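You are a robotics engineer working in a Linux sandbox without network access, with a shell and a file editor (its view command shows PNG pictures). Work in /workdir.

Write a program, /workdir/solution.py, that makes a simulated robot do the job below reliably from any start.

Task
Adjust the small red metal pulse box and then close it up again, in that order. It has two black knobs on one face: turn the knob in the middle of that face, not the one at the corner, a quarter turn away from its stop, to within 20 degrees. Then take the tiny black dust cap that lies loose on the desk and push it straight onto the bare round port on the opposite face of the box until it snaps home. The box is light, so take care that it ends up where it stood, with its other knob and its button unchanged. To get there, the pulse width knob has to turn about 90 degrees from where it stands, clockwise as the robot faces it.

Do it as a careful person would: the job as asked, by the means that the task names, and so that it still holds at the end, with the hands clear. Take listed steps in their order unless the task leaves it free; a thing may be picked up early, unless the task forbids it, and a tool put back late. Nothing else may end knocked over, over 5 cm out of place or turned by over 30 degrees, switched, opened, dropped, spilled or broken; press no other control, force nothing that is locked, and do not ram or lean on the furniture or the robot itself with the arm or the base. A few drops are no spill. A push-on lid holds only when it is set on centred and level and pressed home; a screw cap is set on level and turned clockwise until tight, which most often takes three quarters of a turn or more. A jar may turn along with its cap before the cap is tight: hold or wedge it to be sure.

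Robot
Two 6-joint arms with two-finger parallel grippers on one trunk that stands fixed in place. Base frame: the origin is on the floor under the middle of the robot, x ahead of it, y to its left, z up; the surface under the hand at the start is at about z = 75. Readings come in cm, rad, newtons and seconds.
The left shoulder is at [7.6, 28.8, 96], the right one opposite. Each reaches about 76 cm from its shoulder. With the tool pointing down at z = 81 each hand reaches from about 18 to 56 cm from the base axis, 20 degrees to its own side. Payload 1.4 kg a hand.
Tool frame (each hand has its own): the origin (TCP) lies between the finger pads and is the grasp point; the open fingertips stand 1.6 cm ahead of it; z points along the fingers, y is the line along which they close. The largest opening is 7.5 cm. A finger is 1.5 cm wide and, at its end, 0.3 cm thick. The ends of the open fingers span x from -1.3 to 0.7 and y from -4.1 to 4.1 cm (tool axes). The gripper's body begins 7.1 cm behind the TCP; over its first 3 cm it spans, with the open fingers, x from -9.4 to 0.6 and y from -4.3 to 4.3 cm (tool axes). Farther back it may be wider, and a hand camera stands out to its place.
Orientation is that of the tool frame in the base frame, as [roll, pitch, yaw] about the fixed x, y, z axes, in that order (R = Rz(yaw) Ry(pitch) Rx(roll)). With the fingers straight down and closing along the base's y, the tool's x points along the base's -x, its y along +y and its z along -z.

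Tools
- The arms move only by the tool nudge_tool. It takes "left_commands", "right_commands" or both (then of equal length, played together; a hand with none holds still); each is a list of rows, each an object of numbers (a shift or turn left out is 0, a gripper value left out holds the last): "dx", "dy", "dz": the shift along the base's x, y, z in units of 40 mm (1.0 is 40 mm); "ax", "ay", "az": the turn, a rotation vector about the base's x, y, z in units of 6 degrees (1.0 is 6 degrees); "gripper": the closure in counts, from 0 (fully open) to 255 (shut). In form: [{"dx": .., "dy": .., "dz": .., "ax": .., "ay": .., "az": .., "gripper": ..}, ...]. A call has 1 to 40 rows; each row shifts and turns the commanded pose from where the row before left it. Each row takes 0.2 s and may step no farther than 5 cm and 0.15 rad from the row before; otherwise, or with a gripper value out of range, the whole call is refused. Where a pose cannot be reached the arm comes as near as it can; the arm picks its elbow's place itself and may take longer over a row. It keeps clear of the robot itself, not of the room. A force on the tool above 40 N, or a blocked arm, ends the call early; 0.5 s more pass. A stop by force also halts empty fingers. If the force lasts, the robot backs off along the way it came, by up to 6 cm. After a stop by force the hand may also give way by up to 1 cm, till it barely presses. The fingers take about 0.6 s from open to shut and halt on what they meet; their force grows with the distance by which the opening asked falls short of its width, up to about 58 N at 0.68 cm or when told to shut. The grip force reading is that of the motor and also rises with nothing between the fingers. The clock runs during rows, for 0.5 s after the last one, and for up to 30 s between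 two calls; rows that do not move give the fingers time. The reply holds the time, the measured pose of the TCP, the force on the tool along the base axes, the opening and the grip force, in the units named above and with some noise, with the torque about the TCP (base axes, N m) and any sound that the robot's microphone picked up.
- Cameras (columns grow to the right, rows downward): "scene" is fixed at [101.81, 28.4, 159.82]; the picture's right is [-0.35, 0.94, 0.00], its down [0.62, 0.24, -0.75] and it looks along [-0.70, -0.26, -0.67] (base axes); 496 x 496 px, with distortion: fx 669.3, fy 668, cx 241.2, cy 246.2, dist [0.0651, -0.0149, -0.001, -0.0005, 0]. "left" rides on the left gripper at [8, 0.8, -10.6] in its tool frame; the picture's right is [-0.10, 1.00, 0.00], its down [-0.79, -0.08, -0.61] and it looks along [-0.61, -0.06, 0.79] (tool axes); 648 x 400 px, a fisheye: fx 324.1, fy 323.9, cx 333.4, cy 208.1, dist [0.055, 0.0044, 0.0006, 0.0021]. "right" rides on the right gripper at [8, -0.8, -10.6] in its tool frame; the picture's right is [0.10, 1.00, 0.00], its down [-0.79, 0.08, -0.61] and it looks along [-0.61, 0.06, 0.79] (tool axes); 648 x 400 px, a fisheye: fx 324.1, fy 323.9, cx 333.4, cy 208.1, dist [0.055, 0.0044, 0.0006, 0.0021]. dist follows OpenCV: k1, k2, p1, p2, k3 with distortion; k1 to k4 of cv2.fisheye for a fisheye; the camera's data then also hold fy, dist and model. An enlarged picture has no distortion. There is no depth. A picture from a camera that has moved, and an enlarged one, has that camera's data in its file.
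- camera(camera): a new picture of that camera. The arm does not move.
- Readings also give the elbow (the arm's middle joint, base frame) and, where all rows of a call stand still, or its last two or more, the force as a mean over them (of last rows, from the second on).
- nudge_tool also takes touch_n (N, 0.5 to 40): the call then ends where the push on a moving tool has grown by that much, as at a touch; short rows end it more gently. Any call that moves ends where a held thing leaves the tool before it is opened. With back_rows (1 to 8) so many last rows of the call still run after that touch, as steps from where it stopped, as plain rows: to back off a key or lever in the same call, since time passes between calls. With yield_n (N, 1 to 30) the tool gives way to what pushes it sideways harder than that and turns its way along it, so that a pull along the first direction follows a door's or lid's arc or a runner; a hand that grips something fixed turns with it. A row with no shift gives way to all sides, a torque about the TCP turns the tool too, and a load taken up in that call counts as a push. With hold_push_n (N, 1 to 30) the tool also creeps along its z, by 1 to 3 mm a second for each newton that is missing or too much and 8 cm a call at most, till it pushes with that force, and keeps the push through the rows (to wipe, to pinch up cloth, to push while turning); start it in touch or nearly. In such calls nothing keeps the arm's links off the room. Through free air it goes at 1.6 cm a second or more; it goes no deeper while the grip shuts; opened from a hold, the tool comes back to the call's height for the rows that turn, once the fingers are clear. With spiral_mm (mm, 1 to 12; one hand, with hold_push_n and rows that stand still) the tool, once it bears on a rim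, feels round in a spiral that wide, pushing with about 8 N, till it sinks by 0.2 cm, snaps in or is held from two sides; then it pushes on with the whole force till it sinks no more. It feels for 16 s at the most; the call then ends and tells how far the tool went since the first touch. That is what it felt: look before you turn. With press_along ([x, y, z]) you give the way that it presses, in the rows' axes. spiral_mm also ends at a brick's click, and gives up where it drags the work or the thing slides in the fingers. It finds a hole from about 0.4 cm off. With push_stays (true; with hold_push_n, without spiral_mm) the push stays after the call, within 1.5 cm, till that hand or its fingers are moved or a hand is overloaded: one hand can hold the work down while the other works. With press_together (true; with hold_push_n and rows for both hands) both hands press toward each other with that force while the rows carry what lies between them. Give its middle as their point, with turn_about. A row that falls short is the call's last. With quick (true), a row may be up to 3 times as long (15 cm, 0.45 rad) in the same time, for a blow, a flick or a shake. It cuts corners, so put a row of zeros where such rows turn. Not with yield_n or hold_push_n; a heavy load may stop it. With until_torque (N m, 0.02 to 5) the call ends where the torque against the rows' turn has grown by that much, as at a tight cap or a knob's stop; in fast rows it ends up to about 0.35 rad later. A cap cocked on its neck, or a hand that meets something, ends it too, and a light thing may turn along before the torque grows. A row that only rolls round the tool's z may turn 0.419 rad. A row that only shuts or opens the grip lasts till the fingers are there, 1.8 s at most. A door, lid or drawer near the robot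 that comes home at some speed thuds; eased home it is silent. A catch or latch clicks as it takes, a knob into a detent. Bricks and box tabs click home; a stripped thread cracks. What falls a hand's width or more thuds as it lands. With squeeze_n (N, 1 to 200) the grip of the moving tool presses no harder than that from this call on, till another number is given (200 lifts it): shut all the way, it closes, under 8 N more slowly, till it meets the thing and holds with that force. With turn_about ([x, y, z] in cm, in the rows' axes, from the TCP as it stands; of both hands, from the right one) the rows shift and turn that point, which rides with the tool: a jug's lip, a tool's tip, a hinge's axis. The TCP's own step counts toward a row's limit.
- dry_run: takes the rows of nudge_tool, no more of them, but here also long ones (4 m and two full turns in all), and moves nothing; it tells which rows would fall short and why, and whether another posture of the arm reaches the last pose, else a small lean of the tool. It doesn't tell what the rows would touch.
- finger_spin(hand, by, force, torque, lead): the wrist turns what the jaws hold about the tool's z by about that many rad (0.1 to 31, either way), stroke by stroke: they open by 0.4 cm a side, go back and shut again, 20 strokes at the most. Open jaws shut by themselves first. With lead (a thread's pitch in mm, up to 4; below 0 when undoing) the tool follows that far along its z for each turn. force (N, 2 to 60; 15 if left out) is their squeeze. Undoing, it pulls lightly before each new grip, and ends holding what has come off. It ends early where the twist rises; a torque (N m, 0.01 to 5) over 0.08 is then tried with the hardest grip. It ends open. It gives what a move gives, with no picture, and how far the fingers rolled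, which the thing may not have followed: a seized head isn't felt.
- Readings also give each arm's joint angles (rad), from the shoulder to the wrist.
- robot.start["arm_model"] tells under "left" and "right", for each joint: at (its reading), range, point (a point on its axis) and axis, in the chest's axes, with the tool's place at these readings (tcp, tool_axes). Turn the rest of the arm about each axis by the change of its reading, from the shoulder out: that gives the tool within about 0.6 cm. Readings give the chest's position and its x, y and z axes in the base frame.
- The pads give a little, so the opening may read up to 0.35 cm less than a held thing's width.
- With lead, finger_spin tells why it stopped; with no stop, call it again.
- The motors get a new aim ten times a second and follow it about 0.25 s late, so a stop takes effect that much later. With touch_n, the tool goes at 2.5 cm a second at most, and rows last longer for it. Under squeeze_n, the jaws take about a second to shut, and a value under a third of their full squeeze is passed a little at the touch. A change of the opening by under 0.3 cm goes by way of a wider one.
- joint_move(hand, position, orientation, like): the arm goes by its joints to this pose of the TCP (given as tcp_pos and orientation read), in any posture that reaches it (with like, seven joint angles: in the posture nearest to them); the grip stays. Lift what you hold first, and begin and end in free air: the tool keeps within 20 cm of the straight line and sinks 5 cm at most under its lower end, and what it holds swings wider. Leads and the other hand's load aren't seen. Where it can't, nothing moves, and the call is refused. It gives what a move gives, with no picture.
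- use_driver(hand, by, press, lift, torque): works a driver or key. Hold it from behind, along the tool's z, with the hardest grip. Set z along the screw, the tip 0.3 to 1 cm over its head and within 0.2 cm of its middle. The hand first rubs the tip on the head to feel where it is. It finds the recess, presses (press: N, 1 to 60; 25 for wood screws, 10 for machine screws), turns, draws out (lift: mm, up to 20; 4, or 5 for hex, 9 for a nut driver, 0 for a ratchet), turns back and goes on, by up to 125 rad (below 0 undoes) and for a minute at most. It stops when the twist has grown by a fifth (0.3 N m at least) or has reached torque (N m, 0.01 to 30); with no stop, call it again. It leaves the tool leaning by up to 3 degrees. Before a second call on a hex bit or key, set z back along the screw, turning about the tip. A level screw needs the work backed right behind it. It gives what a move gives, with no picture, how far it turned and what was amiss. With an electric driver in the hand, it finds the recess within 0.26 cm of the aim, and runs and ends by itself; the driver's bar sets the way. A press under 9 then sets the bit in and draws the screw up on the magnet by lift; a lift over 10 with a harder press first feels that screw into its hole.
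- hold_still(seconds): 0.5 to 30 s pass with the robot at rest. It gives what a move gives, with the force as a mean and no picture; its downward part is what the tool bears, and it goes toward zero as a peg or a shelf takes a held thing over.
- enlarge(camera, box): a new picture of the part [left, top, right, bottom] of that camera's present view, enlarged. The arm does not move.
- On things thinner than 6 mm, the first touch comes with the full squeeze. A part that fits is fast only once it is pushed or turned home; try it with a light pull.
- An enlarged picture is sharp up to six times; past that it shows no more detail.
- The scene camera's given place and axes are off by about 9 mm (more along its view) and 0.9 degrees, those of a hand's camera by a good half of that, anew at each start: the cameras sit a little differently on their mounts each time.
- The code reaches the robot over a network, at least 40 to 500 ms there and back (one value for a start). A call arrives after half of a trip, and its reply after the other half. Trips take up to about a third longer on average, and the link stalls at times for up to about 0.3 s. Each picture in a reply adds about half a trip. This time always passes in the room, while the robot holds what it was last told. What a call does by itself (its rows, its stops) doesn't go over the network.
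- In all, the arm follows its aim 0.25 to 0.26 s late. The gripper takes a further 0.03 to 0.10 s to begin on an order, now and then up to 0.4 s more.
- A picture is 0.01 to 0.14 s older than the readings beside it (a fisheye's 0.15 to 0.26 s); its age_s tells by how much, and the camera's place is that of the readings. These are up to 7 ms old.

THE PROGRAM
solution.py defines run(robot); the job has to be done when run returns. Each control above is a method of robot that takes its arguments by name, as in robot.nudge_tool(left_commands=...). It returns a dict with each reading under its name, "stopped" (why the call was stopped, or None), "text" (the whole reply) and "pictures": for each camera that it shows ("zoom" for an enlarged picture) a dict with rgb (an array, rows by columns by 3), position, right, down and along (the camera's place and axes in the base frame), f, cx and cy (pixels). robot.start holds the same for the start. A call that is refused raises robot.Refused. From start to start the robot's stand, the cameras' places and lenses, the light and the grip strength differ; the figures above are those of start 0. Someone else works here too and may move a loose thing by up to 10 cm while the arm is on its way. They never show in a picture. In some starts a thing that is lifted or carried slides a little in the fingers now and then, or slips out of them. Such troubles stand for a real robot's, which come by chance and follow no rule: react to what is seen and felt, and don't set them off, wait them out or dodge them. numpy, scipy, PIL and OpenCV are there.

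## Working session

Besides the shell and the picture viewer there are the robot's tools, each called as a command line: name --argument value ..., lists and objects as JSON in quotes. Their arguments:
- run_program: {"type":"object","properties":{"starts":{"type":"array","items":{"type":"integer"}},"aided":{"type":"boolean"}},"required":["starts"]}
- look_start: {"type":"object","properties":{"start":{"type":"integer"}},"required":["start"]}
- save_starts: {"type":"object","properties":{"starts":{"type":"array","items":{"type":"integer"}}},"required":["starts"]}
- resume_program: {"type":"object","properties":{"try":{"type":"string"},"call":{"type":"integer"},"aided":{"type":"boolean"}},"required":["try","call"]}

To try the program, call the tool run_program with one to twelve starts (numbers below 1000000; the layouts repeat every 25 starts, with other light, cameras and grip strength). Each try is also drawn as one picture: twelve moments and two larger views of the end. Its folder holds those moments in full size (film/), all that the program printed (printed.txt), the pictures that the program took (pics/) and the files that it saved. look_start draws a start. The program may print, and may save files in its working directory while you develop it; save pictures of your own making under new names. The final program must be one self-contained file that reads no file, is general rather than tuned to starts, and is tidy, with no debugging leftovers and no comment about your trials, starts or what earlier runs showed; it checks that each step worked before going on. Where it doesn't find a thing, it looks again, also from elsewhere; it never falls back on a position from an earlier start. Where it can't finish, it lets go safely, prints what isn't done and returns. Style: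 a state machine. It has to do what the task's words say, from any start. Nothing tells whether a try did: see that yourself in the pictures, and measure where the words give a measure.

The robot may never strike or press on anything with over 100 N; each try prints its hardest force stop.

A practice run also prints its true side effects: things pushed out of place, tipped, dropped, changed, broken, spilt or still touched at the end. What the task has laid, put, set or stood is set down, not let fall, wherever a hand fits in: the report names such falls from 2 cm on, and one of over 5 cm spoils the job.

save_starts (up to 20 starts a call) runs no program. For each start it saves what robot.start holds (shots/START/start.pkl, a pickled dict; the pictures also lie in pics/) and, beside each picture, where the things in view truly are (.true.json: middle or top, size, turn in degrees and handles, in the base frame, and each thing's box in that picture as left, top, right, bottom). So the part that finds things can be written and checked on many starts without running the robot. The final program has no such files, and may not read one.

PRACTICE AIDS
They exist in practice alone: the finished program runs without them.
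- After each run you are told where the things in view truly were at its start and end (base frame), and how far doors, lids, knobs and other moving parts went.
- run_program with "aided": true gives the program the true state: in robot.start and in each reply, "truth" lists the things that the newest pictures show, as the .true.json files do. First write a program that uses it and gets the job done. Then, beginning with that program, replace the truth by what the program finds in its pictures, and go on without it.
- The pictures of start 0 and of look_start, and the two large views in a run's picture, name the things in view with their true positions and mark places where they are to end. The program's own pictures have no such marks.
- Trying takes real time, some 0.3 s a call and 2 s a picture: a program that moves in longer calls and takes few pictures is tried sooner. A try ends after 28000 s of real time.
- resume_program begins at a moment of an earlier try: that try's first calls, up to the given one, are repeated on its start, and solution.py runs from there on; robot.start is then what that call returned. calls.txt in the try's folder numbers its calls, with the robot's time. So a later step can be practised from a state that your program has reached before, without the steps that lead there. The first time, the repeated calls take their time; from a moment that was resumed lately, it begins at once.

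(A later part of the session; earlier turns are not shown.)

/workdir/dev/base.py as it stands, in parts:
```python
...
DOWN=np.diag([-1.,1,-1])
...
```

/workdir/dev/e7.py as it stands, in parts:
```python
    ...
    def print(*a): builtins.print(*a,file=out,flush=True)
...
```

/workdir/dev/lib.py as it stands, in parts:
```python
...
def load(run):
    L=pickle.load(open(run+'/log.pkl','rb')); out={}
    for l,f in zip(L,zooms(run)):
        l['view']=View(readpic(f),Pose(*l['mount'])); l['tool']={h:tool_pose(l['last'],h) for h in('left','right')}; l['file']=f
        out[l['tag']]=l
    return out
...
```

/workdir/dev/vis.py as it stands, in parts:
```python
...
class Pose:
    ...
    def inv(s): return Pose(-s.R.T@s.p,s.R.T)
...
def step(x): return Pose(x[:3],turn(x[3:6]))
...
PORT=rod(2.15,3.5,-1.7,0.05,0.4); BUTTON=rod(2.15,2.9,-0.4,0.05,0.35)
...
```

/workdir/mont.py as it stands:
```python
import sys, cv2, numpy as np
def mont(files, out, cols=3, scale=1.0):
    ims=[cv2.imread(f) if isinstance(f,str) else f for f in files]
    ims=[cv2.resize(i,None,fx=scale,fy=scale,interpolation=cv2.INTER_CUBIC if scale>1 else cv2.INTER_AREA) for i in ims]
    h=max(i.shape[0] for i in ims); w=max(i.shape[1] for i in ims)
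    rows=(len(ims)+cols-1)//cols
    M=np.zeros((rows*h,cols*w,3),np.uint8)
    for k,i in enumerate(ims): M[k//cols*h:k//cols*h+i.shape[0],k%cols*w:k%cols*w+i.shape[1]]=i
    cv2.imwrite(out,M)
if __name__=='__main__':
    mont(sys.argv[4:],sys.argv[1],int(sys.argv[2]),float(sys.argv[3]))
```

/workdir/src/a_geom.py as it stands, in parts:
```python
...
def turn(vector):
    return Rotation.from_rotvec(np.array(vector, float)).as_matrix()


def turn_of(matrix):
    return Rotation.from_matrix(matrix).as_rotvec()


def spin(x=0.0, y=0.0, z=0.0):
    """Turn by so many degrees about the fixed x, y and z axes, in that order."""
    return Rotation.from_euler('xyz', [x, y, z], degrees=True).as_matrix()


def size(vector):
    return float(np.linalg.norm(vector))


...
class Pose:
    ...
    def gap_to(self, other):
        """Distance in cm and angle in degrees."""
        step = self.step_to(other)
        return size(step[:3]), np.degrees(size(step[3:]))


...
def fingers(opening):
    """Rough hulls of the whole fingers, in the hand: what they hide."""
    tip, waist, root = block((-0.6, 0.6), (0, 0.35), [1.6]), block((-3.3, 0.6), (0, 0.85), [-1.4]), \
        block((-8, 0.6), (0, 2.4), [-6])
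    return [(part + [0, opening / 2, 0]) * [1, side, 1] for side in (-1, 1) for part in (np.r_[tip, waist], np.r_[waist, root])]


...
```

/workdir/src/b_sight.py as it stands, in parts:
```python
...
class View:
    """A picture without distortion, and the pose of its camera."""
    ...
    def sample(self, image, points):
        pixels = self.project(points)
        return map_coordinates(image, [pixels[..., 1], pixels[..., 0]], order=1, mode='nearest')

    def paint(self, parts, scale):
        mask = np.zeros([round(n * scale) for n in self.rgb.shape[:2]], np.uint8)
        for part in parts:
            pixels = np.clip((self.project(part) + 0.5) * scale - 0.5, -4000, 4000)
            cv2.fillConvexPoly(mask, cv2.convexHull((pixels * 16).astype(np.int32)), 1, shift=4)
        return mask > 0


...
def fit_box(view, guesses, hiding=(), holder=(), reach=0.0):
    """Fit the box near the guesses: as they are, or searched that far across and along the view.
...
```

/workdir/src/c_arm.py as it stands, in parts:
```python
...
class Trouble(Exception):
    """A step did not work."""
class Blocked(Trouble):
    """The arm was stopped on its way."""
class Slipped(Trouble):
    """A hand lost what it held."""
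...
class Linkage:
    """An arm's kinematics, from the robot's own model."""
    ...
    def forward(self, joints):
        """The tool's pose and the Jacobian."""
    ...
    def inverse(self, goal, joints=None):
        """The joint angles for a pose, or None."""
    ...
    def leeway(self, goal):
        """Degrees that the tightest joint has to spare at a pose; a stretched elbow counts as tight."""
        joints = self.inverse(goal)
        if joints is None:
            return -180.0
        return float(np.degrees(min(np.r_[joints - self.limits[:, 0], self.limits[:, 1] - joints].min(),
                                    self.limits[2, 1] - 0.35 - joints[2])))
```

```bash
cd /workdir && python - <<'E'
s=open('src/c_arm.py').read()
s=s.replace("self.limits[2, 1] - 0.35 - joints[2])","joints[2] - 0.5)")
open('src/c_arm.py','w').write(s)
E
cat > an.py <<'E'
exec(open('dev/lib.py').read())
import itertools
st=pickle.load(open('shots/0/start.pkl','rb')); K={h:Linkage(st,h) for h in('left','right')}
def q(h,g):
    j=K[h].inverse(g); return None if j is None else np.degrees(j).round().astype(int).tolist()
G=Pose([-.3,0,.8],DOWN)
def canon(th):
    x=-np.array([np.sin(np.radians(th)),0,np.cos(np.radians(th))]); z=np.array([0,1.,0]); return Pose([0,0,1.6]-x*.45,np.c_[x,np.cross(z,x),z])
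C=((33.5,-8.1),(38.5,-13.1),(38.5,-8.1))
for th in(20,35,-42):
  res=[]
  for az,tilt,br,lr in itertools.product((100,110,120,130),(25,35,45),(-20,-10,0,10,20),(-20,-10,0,10)):
    out=[]
    for c in C:
        B=Pose((*c,80),spin(br,-tilt,az)); 
        t=B@Pose(PORT,spin(lr))@canon(th).inv(); t2=B@Pose(PORT+[7,0,0],spin(lr))@canon(th).inv()
        out.append((round(K['right'].leeway(B@G)),round(K['left'].leeway(t)),round(K['left'].leeway(t2))))
    res.append((np.min(out),az,tilt,br,lr,out,q('right',B@G),q('left',t)))
  res.sort(key=lambda r:-r[0])
  for r in res[:6]+[r for r in res if r[4]==0][:3]: print(th,r)
res=[]
L=np.array([[0,1,0],[0,0,1],[1,0,0.]]).T
for az,tilt,br in itertools.product((100,110,120,130,140),(25,35,45),(-20,-10,0,10,20)):
    out=[]
    for c in C:
        B=Pose((*c,80),spin(br,tilt,az-180))
        out.append([round(K['right'].leeway(B@G))]+[round(K['left'].leeway(B@Pose([x,0,0],L@spin(z=a)))) for x,a in((-4.2,-23),(-4.2,23),(-11,0))])
    res.append((np.min(out),az,tilt,br,out,q('right',B@G)))
res.sort(key=lambda r:-r[0])
for r in res[:8]+[r for r in res if r[1:4]==(120,35,-10)]: print(r)
E
time python an.py
```

```text
20 (np.int64(18), 110, 25, 10, 10, [(36, 22, 18), (25, 33, 30), (30, 30, 21)], [28, 42, 87, 58, 64, -86], [31, 40, 135, -54, 35, -88])
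20 (np.int64(16), 110, 35, 10, 10, [(30, 28, 22), (18, 29, 25), (26, 23, 16)], [24, 43, 88, 58, 55, -92], [33, 32, 129, -28, 40, -95])
20 (np.int64(13), 110, 25, 20, 0, [(23, 21, 17), (14, 32, 30), (13, 30, 21)], [28, 53, 71, 75, 64, -91], [31, 40, 135, -55, 35, -88])
20 (np.int64(13), 110, 25, 20, 10, [(23, 13, 16), (14, 25, 26), (13, 24, 27)], [28, 53, 71, 75, 64, -91], [31, 42, 136, -64, 36, -74])
20 (np.int64(13), 120, 35, 0, 10, [(25, 28, 19), (13, 28, 26), (21, 24, 20)], [24, 38, 97, 50, 55, -97], [37, 29, 135, -35, 52, -94])
20 (np.int64(12), 100, 25, 20, 10, [(29, 25, 18), (20, 28, 21), (20, 22, 12)], [27, 49, 76, 68, 61, -81], [27, 42, 127, -43, 24, -88])
20 (np.int64(13), 110, 25, 20, 0, [(23, 21, 17), (14, 32, 30), (13, 30, 21)], [28, 53, 71, 75, 64, -91], [31, 40, 135, -55, 35, -88])
20 (np.int64(11), 110, 35, 20, 0, [(22, 28, 21), (11, 29, 25), (11, 23, 16)], [24, 54, 71, 77, 56, -99], [33, 32, 130, -28, 40, -95])
20 (np.int64(10), 120, 25, 0, 0, [(31, 19, 11), (19, 19, 17), (26, 15, 10)], [29, 35, 98, 47, 65, -92], [36, 36, 140, -54, 49, -103])
35 (np.int64(11), 110, 35, 20, 10, [(22, 23, 17), (11, 25, 20), (11, 19, 15)], [24, 54, 71, 77, 56, -99], [27, 41, 125, -35, 21, -85])
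35 (np.int64(11), 120, 25, 0, 10, [(31, 24, 18), (19, 27, 22), (26, 20, 11)], [29, 35, 98, 47, 65, -92], [29, 41, 132, -50, 28, -98])
35 (np.int64(11), 130, 25, -10, 10, [(24, 22, 11), (11, 23, 21), (19, 18, 14)], [28, 30, 108, 37, 64, -99], [34, 37, 139, -53, 41, -100])
35 (np.int64(10), 120, 25, 10, 0, [(26, 24, 17), (15, 27, 22), (22, 20, 10)], [29, 45, 83, 64, 66, -96], [29, 42, 133, -51, 27, -98])
35 (np.int64(8), 120, 35, 10, 10, [(19, 33, 21), (8, 35, 31), (15, 29, 24)], [25, 47, 81, 67, 57, -103], [30, 37, 131, -41, 31, -87])
35 (np.int64(8), 130, 25, 0, 0, [(20, 22, 11), (8, 23, 21), (16, 18, 14)], [29, 38, 94, 53, 66, -102], [34, 37, 139, -54, 41, -100])
35 (np.int64(10), 120, 25, 10, 0, [(26, 24, 17), (15, 27, 22), (22, 20, 10)], [29, 45, 83, 64, 66, -96], [29, 42, 133, -51, 27, -98])
35 (np.int64(8), 130, 25, 0, 0, [(20, 22, 11), (8, 23, 21), (16, 18, 14)], [29, 38, 94, 53, 66, -102], [34, 37, 139, -54, 41, -100])
35 (np.int64(6), 120, 35, 10, 0, [(19, 20, 13), (8, 22, 17), (15, 14, 6)], [25, 47, 81, 67, 57, -103], [30, 34, 127, -24, 32, -104])
-42 (np.int64(29), 100, 35, 10, 10, [(42, 42, 32), (29, 39, 37), (38, 37, 34)], [24, 39, 95, 48, 54, -80], [60, 33, 126, -26, 115, -81])
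-42 (np.int64(25), 110, 25, 10, 10, [(36, 43, 28), (25, 51, 44), (30, 48, 32)], [28, 42, 87, 58, 64, -86], [63, 37, 127, -35, 123, -70])
-42 (np.int64(24), 100, 35, 0, 10, [(50, 31, 25), (37, 29, 27), (46, 26, 24)], [25, 30, 110, 30, 56, -72], [60, 36, 131, -42, 116, -92])
-42 (np.int64(24), 100, 35, 10, 0, [(42, 31, 25), (29, 29, 27), (38, 26, 24)], [24, 39, 95, 48, 54, -80], [60, 36, 131, -42, 116, -92])
-42 (np.int64(24), 110, 25, 0, 10, [(42, 39, 24), (30, 39, 39), (38, 37, 28)], [29, 33, 102, 41, 65, -80], [64, 41, 131, -51, 126, -81])
-42 (np.int64(24), 110, 25, 10, 0, [(36, 38, 24), (25, 39, 39), (30, 37, 28)], [28, 42, 87, 58, 64, -86], [64, 42, 131, -51, 126, -81])
-42 (np.int64(24), 100, 35, 10, 0, [(42, 31, 25), (29, 29, 27), (38, 26, 24)], [24, 39, 95, 48, 54, -80], [60, 36, 131, -42, 116, -92])
-42 (np.int64(24), 110, 25, 10, 0, [(36, 38, 24), (25, 39, 39), (30, 37, 28)], [28, 42, 87, 58, 64, -86], [64, 42, 131, -51, 126, -81])
-42 (np.int64(23), 110, 35, 0, 0, [(37, 29, 26), (24, 26, 26), (33, 24, 23)], [24, 34, 103, 40, 55, -85], [64, 42, 130, -50, 127, -94])
(np.int64(16), 140, 35, 0, [[27, 41, 23, 29], [16, 58, 20, 44], [16, 46, 18, 32]], [17, 59, 70, 72, 61, 52])
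(np.int64(15), 140, 25, 0, [[34, 31, 19, 21], [25, 40, 17, 36], [25, 32, 15, 24]], [20, 51, 79, 63, 69, 57])
(np.int64(14), 130, 25, -10, [[26, 26, 17, 14], [17, 37, 20, 30], [16, 30, 18, 19]], [20, 56, 71, 72, 71, 65])
(np.int64(12), 110, 25, -20, [[24, 28, 17, 12], [14, 39, 17, 29], [14, 34, 14, 21]], [18, 56, 72, 74, 67, 79])
(np.int64(11), 110, 35, -20, [[23, 35, 15, 22], [11, 54, 14, 35], [12, 44, 11, 30]], [16, 60, 70, 76, 59, 72])
(np.int64(11), 120, 25, -10, [[33, 24, 13, 11], [23, 35, 13, 27], [24, 29, 11, 18]], [19, 51, 80, 64, 68, 74])
(np.int64(10), 120, 35, -10, [[30, 34, 14, 20], [18, 52, 13, 36], [20, 42, 10, 27]], [16, 56, 76, 68, 60, 67])
(np.int64(10), 130, 35, -10, [[21, 37, 24, 23], [10, 54, 21, 39], [10, 43, 19, 28]], [18, 62, 65, 78, 63, 58])
(np.int64(10), 120, 35, -10, [[30, 34, 14, 20], [18, 52, 13, 36], [20, 42, 10, 27]], [16, 56, 76, 68, 60, 67])
real	0m33.295s
user	0m33.420s
sys	0m0.048s
```

```bash
cd /workdir && cat >> src/c_arm.py <<'E'


class Arm:
    """One arm with its gripper and its camera. All moves are relative to the present reading."""

    def __init__(self, rig, name):
        self.rig, self.name, self.linkage = rig, name, Linkage(rig.robot.start, name)
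        self.lens = rig.robot.start['pictures'][name]
        axes = np.c_[self.lens['right'], self.lens['down'], self.lens['along']]
        self.listed_mount = self.tool.inv() @ Pose(self.lens['position'], turn(turn_of(axes)))
        self.mount = self.listed_mount
        self.least_width = None

    @property
    def tool(self):
        reading = self.rig.reading
        return Pose(reading[self.name + '_tcp_pos'], Rotation.from_euler('xyz', reading[self.name + '_orientation']).as_matrix())

    @property
    def width(self):
        return self.rig.reading[self.name + '_width']

    @property
    def joints(self):
        return np.array(self.rig.reading[self.name + '_joint angles'])[Linkage.MOVING]

    def send(self, rows, **options):
        """Play rows; returns why they were stopped, if a stop was asked for."""
        for first in range(0, len(rows), 40):
            stopped = self.rig.call('nudge_tool', self, **{self.name + '_commands': rows[first:first + 40]}, **options)
            if stopped and options.keys() & {'touch_n', 'hold_push_n', 'until_torque'}:
                return stopped
            if stopped:
                raise Blocked(f'the {self.name} arm: {stopped}')
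        return None

    def follow(self, path, **options):
        steps = [np.r_[(b.p - a.p) / 4, np.degrees(turn_of(b.R @ a.R.T)) / 6] for a, b in zip(path, path[1:])]
        return self.send([dict(zip(('dx', 'dy', 'dz', 'ax', 'ay', 'az'), step.tolist())) for step in steps], **options)

    def line(self, goal, stride=1.5, **options):
        start = self.tool
        shift, rotation = goal.p - start.p, turn_of(goal.R @ start.R.T)
        rows = int(max(size(shift) / stride, size(rotation) / 0.08)) + 1
        return self.follow([Pose(start.p + shift * t, turn(rotation * t) @ start.R) for t in np.linspace(0, 1, rows + 1)], **options)

    def sweep(self, goal):
        """A longer move, along which the joints turn evenly."""
        first, last = self.linkage.inverse(self.tool, self.joints), self.linkage.inverse(goal)
        if first is None or last is None:
            raise Trouble(f'the {self.name} arm cannot reach {goal.p.round(1)}')
        rows = int(np.abs(last - first).sum() / 0.12) + 1
        self.follow([self.linkage.forward(first + (last - first) * t)[0] for t in np.linspace(0, 1, rows + 1)])

    def settle(self, goal, within=0.15, **options):
        """Repeat a move until the soft joints have really got there."""
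        for _ in range(10):
            distance, angle = self.tool.gap_to(goal)
            if distance < within and angle < 0.3 + 5 * within:
                return None
            stopped = self.line(goal, **options)
            if stopped:
                return stopped
        return None

    def open(self, width=WIDE_OPEN):
        self.least_width = None
        self.send([{'gripper': round(255 * (1 - width / WIDE_OPEN))}])

    def close(self, force):
        self.send([{'gripper': 255}, {}, {}], squeeze_n=force)

    def pixels_of(self, points):
        """Where points in the hand's frame lie in the whole fisheye picture."""
        local, lens = self.mount.inv()(points), self.lens
        radius = np.maximum(np.linalg.norm(local[..., :2], axis=-1, keepdims=True), 1e-9)
        angle = np.arctan2(radius, local[..., 2:])
        angle = angle * np.polyval(np.r_[lens['dist'][3::-1], 1], angle ** 2)
        return local[..., :2] / radius * angle * [lens['f'], lens['fy']] + [lens['cx'], lens['cy']]

    def look(self, point, radius):
        """An enlarged view, in the hand's frame, of that many cm around a point."""
        height, width = self.lens['rgb'].shape[:2]
        half = int(np.clip(self.lens['f'] * radius / size(point - self.mount.p), width / 12, height / 2 - 1))
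        u, v = np.clip(self.pixels_of(np.array(point, float)), half, [width - half, height - half]).astype(int).tolist()
        time.sleep(0.35)
        reply = self.rig.robot.enlarge(camera=self.name, box=[u - half, v - half, u + half, v + half])
        return View(reply['pictures']['zoom'], self.mount)

    def survey(self, height):
        """The whole picture, redrawn as a plan of the plane at that height (see PLAN_X and PLAN_Y)."""
        time.sleep(0.35)
        picture = self.rig.robot.camera(camera=self.name)['pictures'][self.name]['rgb'].astype(np.float32)
        points = self.tool.inv()(np.dstack([PLAN_X, PLAN_Y, np.full_like(PLAN_X, height)]))
        pixels = self.pixels_of(points).astype(np.float32)
        pixels[self.mount.inv()(points)[..., 2] < 3] = -1
        return cv2.remap(picture, pixels, None, cv2.INTER_LINEAR, borderValue=0)


class Rig:
    """The robot, its newest reading and its two arms."""

    def __init__(self, robot):
        self.robot, self.reading = robot, robot.start
        self.left, self.right = Arm(self, 'left'), Arm(self, 'right')

    def call(self, control, mover, **arguments):
        try:
            self.reading = getattr(self.robot, control)(**arguments)
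        except self.robot.Refused as refusal:
            raise Trouble(f'the {mover.name} arm refused: {refusal}') from None
        for arm in (self.right, self.left):
            if arm.least_width is not None and arm.width < arm.least_width:
                arm.least_width = None
                raise Slipped(arm)
        return self.reading['stopped']
E
cat >> src/b_sight.py <<'E'


def knob_evidence(view, box, hiding):
    """How dark the picture is where the knobs should show; tells the box's two ends apart."""
    knobs = view.paint([box(part) for part in FITTINGS[KNOB_END]], 1)
    knobs &= ~view.paint([box(BOX)] + list(hiding), 1)
    return float(np.mean(view.darkness[knobs] > -14)) if knobs.sum() > 40 else 0.5


def read_pointer(view, box, knob):
    """A knob's white line, in degrees clockwise from the box's top, or None."""
    across, up = np.meshgrid(*[np.arange(-0.7, 0.701, 0.02)] * 2)
    face = view.sample(view.rgb[..., 1], box(knob + np.dstack([0 * up, -across, up])))
    lines = cv2.morphologyEx(cv2.GaussianBlur(face, (0, 0), 1), cv2.MORPH_TOPHAT, np.ones((9, 9), np.uint8))
    lines[np.hypot(across, up) > 0.52] = 0
    _, labels = cv2.connectedComponents((lines > 0.5 * lines.max()).astype(np.uint8))
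    line = labels == labels.flat[lines.argmax()]
    if lines.max() < 12 or line.sum() < 12:
        return None
    points = np.c_[across[line], up[line]]
    middle = np.average(points, axis=0, weights=lines[line])
    spreads, axes = np.linalg.eigh(np.cov(points.T, aweights=lines[line]))
    way = axes[:, 1] * np.sign(axes[:, 1] @ middle)
    if spreads[1] < 4 * spreads[0] or size(middle - 0.26 * way) > 0.16:
        return None
    return float(np.degrees(np.arctan2(*way)))


# ---------------------------------------------------------------- searching the desk

DESK = 75.0
PLAN_STEP = 0.1
PLAN_X, PLAN_Y = np.meshgrid(np.arange(15, 70, PLAN_STEP), np.arange(-40, 40, PLAN_STEP), indexing='ij')


def red_patches(plan):
    """Middles of the red patches that are about as large as the box, the largest first."""
    red, green, blue = cv2.split(cv2.GaussianBlur(plan, (0, 0), 1.5))
    mask = ((red - 2 * green + blue > 25) & (red > 1.9 * green)).astype(np.uint8)
    _, _, stats, middles = cv2.connectedComponentsWithStats(cv2.morphologyEx(mask, cv2.MORPH_OPEN, np.ones((9, 9), np.uint8)))
    areas = stats[1:, cv2.CC_STAT_AREA] * PLAN_STEP ** 2
    cells = [tuple(middles[1 + k, ::-1].astype(int)) for k in np.argsort(-areas) if 4 < areas[k] < 90]
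    return [np.array([PLAN_X[cell], PLAN_Y[cell]]) for cell in cells]


def dark_spots(plan):
    """Middles of the small dark spots with bare desk around them, the clearest first."""
    red = plan[..., 0]
    spot, smooth = cv2.GaussianBlur(red, (0, 0), 2), cv2.GaussianBlur(red, (0, 0), 1.5)
    ring = np.sort([np.roll(smooth, (round(14 * np.cos(a)), round(14 * np.sin(a))), (0, 1))
                    for a in np.linspace(0, 2 * np.pi, 20, endpoint=False)], axis=0)
    merit = ((ring[0] + ring[4]) / 2 - spot) / (ring[10] + 15)
    peaks = (merit > 0.15) & (merit == cv2.dilate(merit, np.ones((21, 21), np.uint8))) & (spot > 1)
    cells = sorted(map(tuple, np.argwhere(peaks)), key=lambda cell: -merit[cell])
    return [np.array([PLAN_X[cell], PLAN_Y[cell]]) for cell in cells]
E
cat > an.py <<'E'
exec(open('dev/lib.py').read())
keep=pickle.load(open('v/keep.pkl','rb'))
for s in (0,4,6,12,22):
    L=load(f'runs/008_start{s}'); o=[]
    for t in('kl0','kl1','kl2'):
        k=keep[s,t]; v=L[t]['view']; v.camera=Pose(*k[4:]).inv()@v.camera; b=Pose(*k[:2])
        o+=[read_pointer(v,b,k) for k in(MIDDLE_KNOB,CORNER_KNOB)]
    v=L['kr']['view']; b=fit_box(v,[Pose([-.3,0,1.0],DOWN).inv()],fingers(5.3),reach=1.5)[0]
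    o+=[read_pointer(v,b,k) for k in(MIDDLE_KNOB,CORNER_KNOB)]
    print(s,[None if a is None else round(a) for a in o])
class Fake:
    Refused=KeyError
    def __init__(s,st): s.start=st
    def camera(s,camera): return s.start
time.sleep=lambda t:None
ims=[]
for s in range(30):
    st=pickle.load(open(f'shots/{s}/start.pkl','rb')); rig=Rig(Fake(st))
    T={t['name']:t for c in('left','right') for t in (lambda j:j if isinstance(j,list) else j['things'])(json.load(open(f'shots/{s}/pics/000_{c}.true.json')))}
    pl=rig.left.survey(75.6); pr=rig.right.survey(77)
    print(s,T['red pulse box']['centre'][:2],[p.round(1).tolist() for p in red_patches(pr)],T['pulse box dust cap']['centre'][:2],[p.round(1).tolist() for p in dark_spots(pl)][:4])
    if s<2: ims+=[pl[::-1,::-1,::-1].astype('u1'),pr[::-1,::-1,::-1].astype('u1')]
mont(ims,'v/a.png',2)
E
python an.py
```

```text
0 [-134, -135, -135, -135, -135, -136, -135, None]
4 [-135, -136, -135, -135, -134, -134, None, -137]
6 [-135, -136, -135, -134, -135, -134, None, None]
12 [-135, -135, -135, -135, -136, -136, -135, -134]
22 [-135, -136, -135, -135, -135, -135, -135, None]
0 [33.5, -8.1] [[33.9, -7.7], [58.8, -3.2], [51.3, -6.6]] [47.0, 10.0] [[47.9, 9.4], [45.5, 1.8], [32.9, -1.8], [47.5, -0.6]]
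1 [38.5, -13.1] [[39.0, -13.4], [63.5, -10.8], [55.7, -12.9], [61.3, -19.3]] [52.0, 5.0] [[52.5, 4.9], [38.7, -7.2], [51.0, -2.7], [32.6, -39.9]]Traceback (most recent call last):
  File "/workdir/an.py", line 21, in <module>
    print(s,T['red pulse box']['centre'][:2],[p.round(1).tolist() for p in red_patches(pr)],T['pulse box dust cap']['centre'][:2],[p.round(1).tolist() for p in dark_spots(pl)][:4])
                                                                                            ~^^^^^^^^^^^^^^^^^^^^^^
KeyError: 'pulse box dust cap'
```

View /workdir/v/a.png

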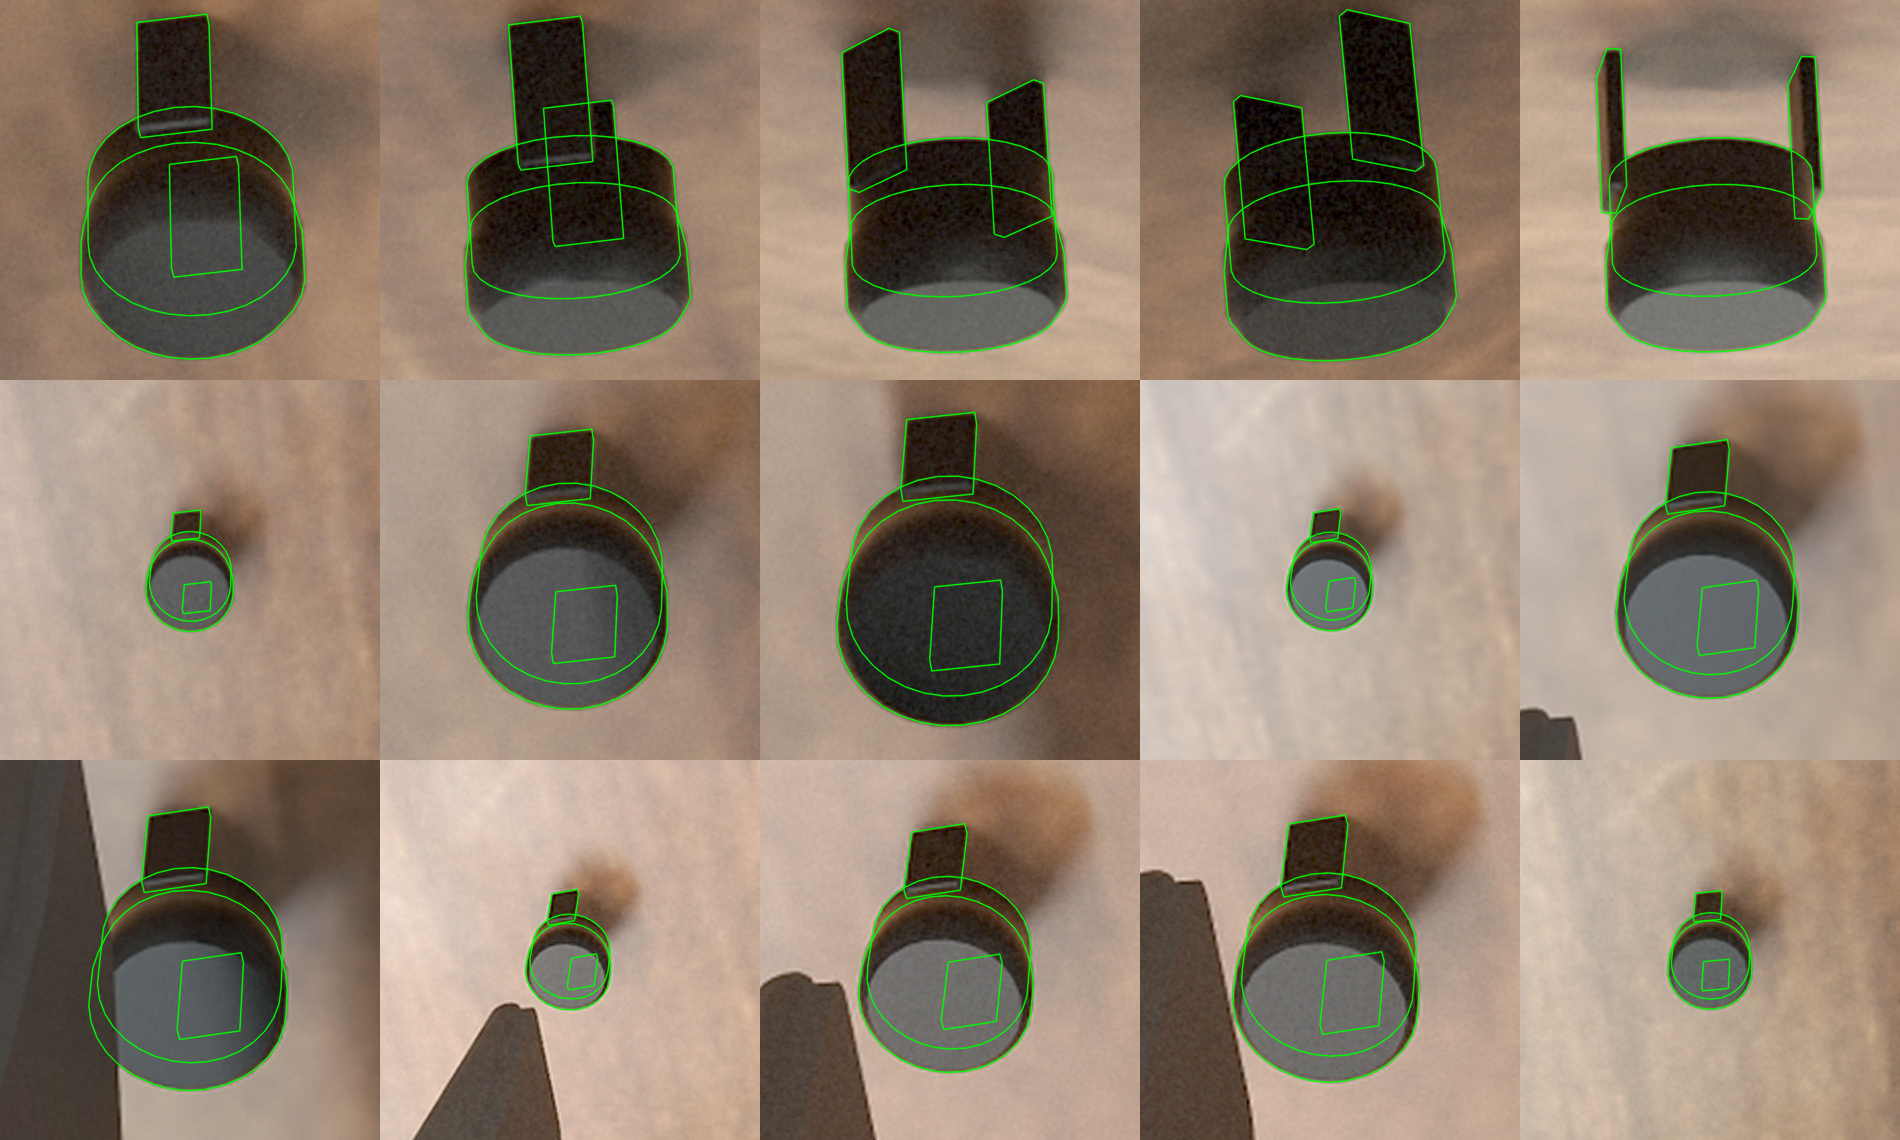

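```bash
cd /workdir && python - <<'E'
s=open('an.py').read()
a=s.index("keep=");b=s.index("class Fake")
s=s[:a]+s[b:]
a=s.index("    print(s,T[");b=s.index("    if s<2")
s=s[:a]+'''    box=np.array(T['red pulse box']['centre'][:2]); cap=box+[13.5,18.1]
    print(s,[round(size(p-box),1) for p in red_patches(pr)],[round(size(p-cap),1) for p in dark_spots(pl)])
'''+s[b:]
open('an.py','w').write(s.replace("if s<2","if s in(0,2)"))
E
python an.py
```

```text
0 [0.6, 25.8, 17.9] [1.1, 8.3, 18.4, 10.6, 11.0, 24.8, 7.3, 32.5, 14.5, 9.2, 13.9, 19.7, 13.1, 16.4, 23.0]
1 [0.6, 25.1, 17.2, 23.6] [0.5, 18.0, 7.8, 48.9, 29.5, 22.8, 32.8, 8.9, 22.9, 23.5, 24.3, 32.9, 26.1, 13.3, 23.0, 26.0, 20.2, 9.0]
2 [1.6, 25.3, 16.1, 21.8] [0.5, 7.2, 17.8, 39.8, 49.2, 50.0, 14.6, 9.2, 10.3, 30.0, 27.6, 24.7, 9.0, 60.0, 23.5, 23.0, 10.9, 13.6, 48.2, 22.6, 16.6, 22.0, 41.8, 46.2, 29.1, 22.6, 24.4, 22.7, 50.4, 17.4, 32.3, 22.6]
3 [2.7, 20.5, 29.3] [1.1, 18.4, 8.6, 10.3, 11.3, 24.6, 31.6, 9.3, 14.8, 13.4, 23.3, 19.5, 31.6, 9.0]
4 [2.5, 30.0, 20.0, 26.7] [2.5, 8.6, 19.2, 10.0, 46.0, 24.0, 27.1, 25.3, 47.6, 25.5, 23.5, 10.7, 31.1, 14.7, 24.8, 20.9, 25.1, 15.6, 14.5, 19.3, 29.1, 18.1, 35.9, 10.5]
5 [0.5, 22.9] [0.5, 17.6, 8.1, 22.3, 15.6, 9.7, 25.1, 31.1, 55.0, 10.5, 58.5, 18.3, 28.1, 23.5, 42.6, 12.7, 18.0, 48.8, 22.3, 15.0, 51.1, 22.6, 11.9, 47.0, 9.0, 34.2, 34.8, 22.9, 18.0, 27.7, 11.7]
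6 [0.9] [1.4, 6.2, 17.0, 51.1, 9.4, 10.8, 22.6, 29.0, 22.1, 9.5, 13.2, 15.3, 23.3, 8.4, 21.2]
7 [0.7, 27.1, 18.3] [0.5, 7.4, 17.9, 45.8, 46.3, 47.3, 9.2, 9.7, 29.5, 22.2, 23.8, 25.2, 30.3, 28.7, 24.3, 23.7, 27.9, 24.0, 12.0, 24.1, 11.4, 30.0, 13.2, 10.9, 26.0, 29.3, 9.0, 24.3, 21.9, 30.9]
8 [0.9, 21.9, 30.1] [0.3, 17.9, 7.8, 53.4, 52.0, 52.3, 51.7, 51.5, 51.4, 14.4, 57.4, 9.3, 25.0, 10.9, 41.0, 56.1, 58.8, 27.8, 56.7, 23.8, 20.5, 19.6, 50.1, 15.3, 57.4, 24.3, 42.2, 50.3, 22.7, 48.2, 23.1, 16.9, 20.8, 33.6, 32.2, 22.4, 13.2, 17.2]
9 [1.1, 15.9, 23.2, 21.2] [2.5, 5.6, 16.7, 9.1, 22.3, 22.7, 12.3, 48.4, 19.8, 53.4, 9.3, 9.4, 14.8]
10 [1.0, 17.1] [0.8, 6.8, 17.1, 14.2, 8.8, 24.5, 10.0, 54.4, 21.7, 21.0, 27.3, 33.1, 39.4, 10.6, 22.9, 8.9, 31.2, 25.6, 34.1, 15.8, 22.7, 22.4, 47.6, 24.1]
11 [1.3, 21.6] [3.0, 19.6, 8.8, 52.8, 33.3, 8.4, 26.2, 24.4, 27.2, 23.6, 16.6, 50.0, 27.2, 13.3, 24.3, 24.0, 12.6, 11.3, 25.0]
12 [1.0] [1.4, 19.5, 9.3, 12.2, 52.5, 11.2, 26.2, 24.9, 9.1, 13.4, 15.3, 11.0, 13.6, 27.6, 24.2, 37.0, 24.7, 49.4, 22.4]
13 [3.7, 28.0, 19.5] [1.6, 8.4, 18.0, 47.4, 23.0, 8.8, 8.6, 23.5, 23.0, 26.3, 28.5, 29.4, 24.7, 14.7, 33.5, 10.9, 23.2, 13.1, 24.3, 24.9, 22.8, 27.9]
14 [1.1, 27.4, 18.6] [1.9, 6.4, 17.5, 49.9, 58.1, 56.8, 51.1, 8.0, 12.8, 24.2, 58.2, 53.7, 15.1, 9.8, 28.7, 43.3, 21.7, 36.6, 17.5, 9.8, 24.4, 51.2, 49.0, 23.3, 13.3, 28.3, 18.4, 10.0]
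15 [0.4, 23.6, 16.0] [0.5, 8.1, 9.8, 53.1, 19.1, 23.2, 11.4, 15.3, 34.0, 17.8, 28.1, 11.7, 24.0, 26.2, 40.3, 26.9, 11.8, 9.9, 13.5, 25.0, 10.1, 27.7, 18.0, 23.5, 22.9, 28.0, 34.6, 9.9]
16 [0.9, 25.4, 22.8, 18.0] [2.4, 19.7, 10.0, 52.8, 24.6, 27.9, 27.6, 24.4, 26.2, 48.9, 28.0, 24.1, 24.4, 23.8, 10.3, 15.9, 38.0, 14.4]
17 [1.8, 21.1, 14.1] [1.4, 19.2, 49.9, 12.1, 25.7, 24.0, 14.8, 27.3, 9.8, 9.9, 7.5, 21.7, 13.2, 9.4, 15.4, 24.2]
18 [1.3, 16.7, 25.1] [4.0, 19.3, 50.0, 13.4, 26.7, 26.1, 12.2, 24.9, 22.7, 9.9, 16.1, 24.8]
19 [1.2, 19.8, 29.7] [1.5, 17.6, 8.4, 10.2, 10.6, 16.4, 47.3, 23.9, 43.2, 20.8, 25.3, 27.7, 48.5, 52.1, 23.8, 22.2, 21.9, 27.2, 34.6, 23.6, 26.6, 22.6]
20 [0.9, 19.3, 26.4] [0.8, 17.5, 7.3, 22.9, 9.2, 15.6, 10.2, 25.2, 28.2, 22.2, 31.3, 42.7, 24.1, 8.6, 51.8, 11.3, 22.5, 23.8]
21 [1.4] [0.9, 18.5, 8.3, 52.7, 52.0, 51.4, 26.4, 50.9, 51.9, 23.1, 10.5, 14.7, 32.5, 24.6, 25.1, 24.0, 26.5, 25.1, 31.7, 9.2, 25.0, 10.5, 9.3, 24.1, 24.0, 24.8]
22 [1.3, 23.7, 15.8] [2.6, 17.2, 8.4, 51.3, 53.6, 25.2, 22.4, 22.3, 14.3, 23.5, 22.9, 31.0, 23.4, 26.1, 31.2, 13.9, 33.1, 36.5, 23.5, 8.3]
23 [0.1, 16.9, 25.1] [17.7, 3.4, 9.4, 55.2, 53.2, 25.7, 13.2, 24.1, 11.9, 23.6, 22.7, 23.1, 54.1, 22.4, 37.2, 32.0, 31.0, 14.5]
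24 [2.5, 28.4, 19.3] [0.7, 17.6, 10.2, 23.1, 13.3, 21.6, 8.2, 16.1, 11.0, 24.4, 21.1]
25 [0.7, 19.7, 26.7] [0.8, 17.6, 7.3, 9.5, 53.3, 10.3, 15.5, 23.9, 25.2, 52.6, 25.0, 14.1, 24.7, 49.9, 24.6, 13.1, 22.0, 16.7, 8.6, 30.5, 32.5]
26 [0.4, 16.6, 24.9] [0.4, 17.4, 47.6, 23.0, 23.8, 7.5, 31.1, 23.2, 33.8, 30.4, 25.1, 29.6, 22.4, 16.0, 30.4, 13.2, 12.1, 24.9, 24.4, 14.1, 30.7]
27 [1.4, 16.1, 24.2] [0.6, 17.2, 50.4, 6.9, 23.4, 10.8, 21.6, 21.7, 13.0, 30.8, 12.7, 11.6]
28 [2.5] [1.5, 8.9, 18.3, 10.8, 11.4, 16.3, 55.0, 23.0, 23.0, 9.6, 14.6, 34.8, 9.8, 25.2, 20.3, 24.6, 25.6, 40.2]
29 [2.1, 30.7, 19.5] [1.7, 7.2, 18.0, 45.4, 46.8, 8.4, 22.4, 23.9, 25.4, 9.9, 30.0, 24.5, 13.6, 24.8, 31.7, 12.3, 47.5, 9.7, 10.3, 19.3, 7.7, 35.3, 30.0, 24.7]
```

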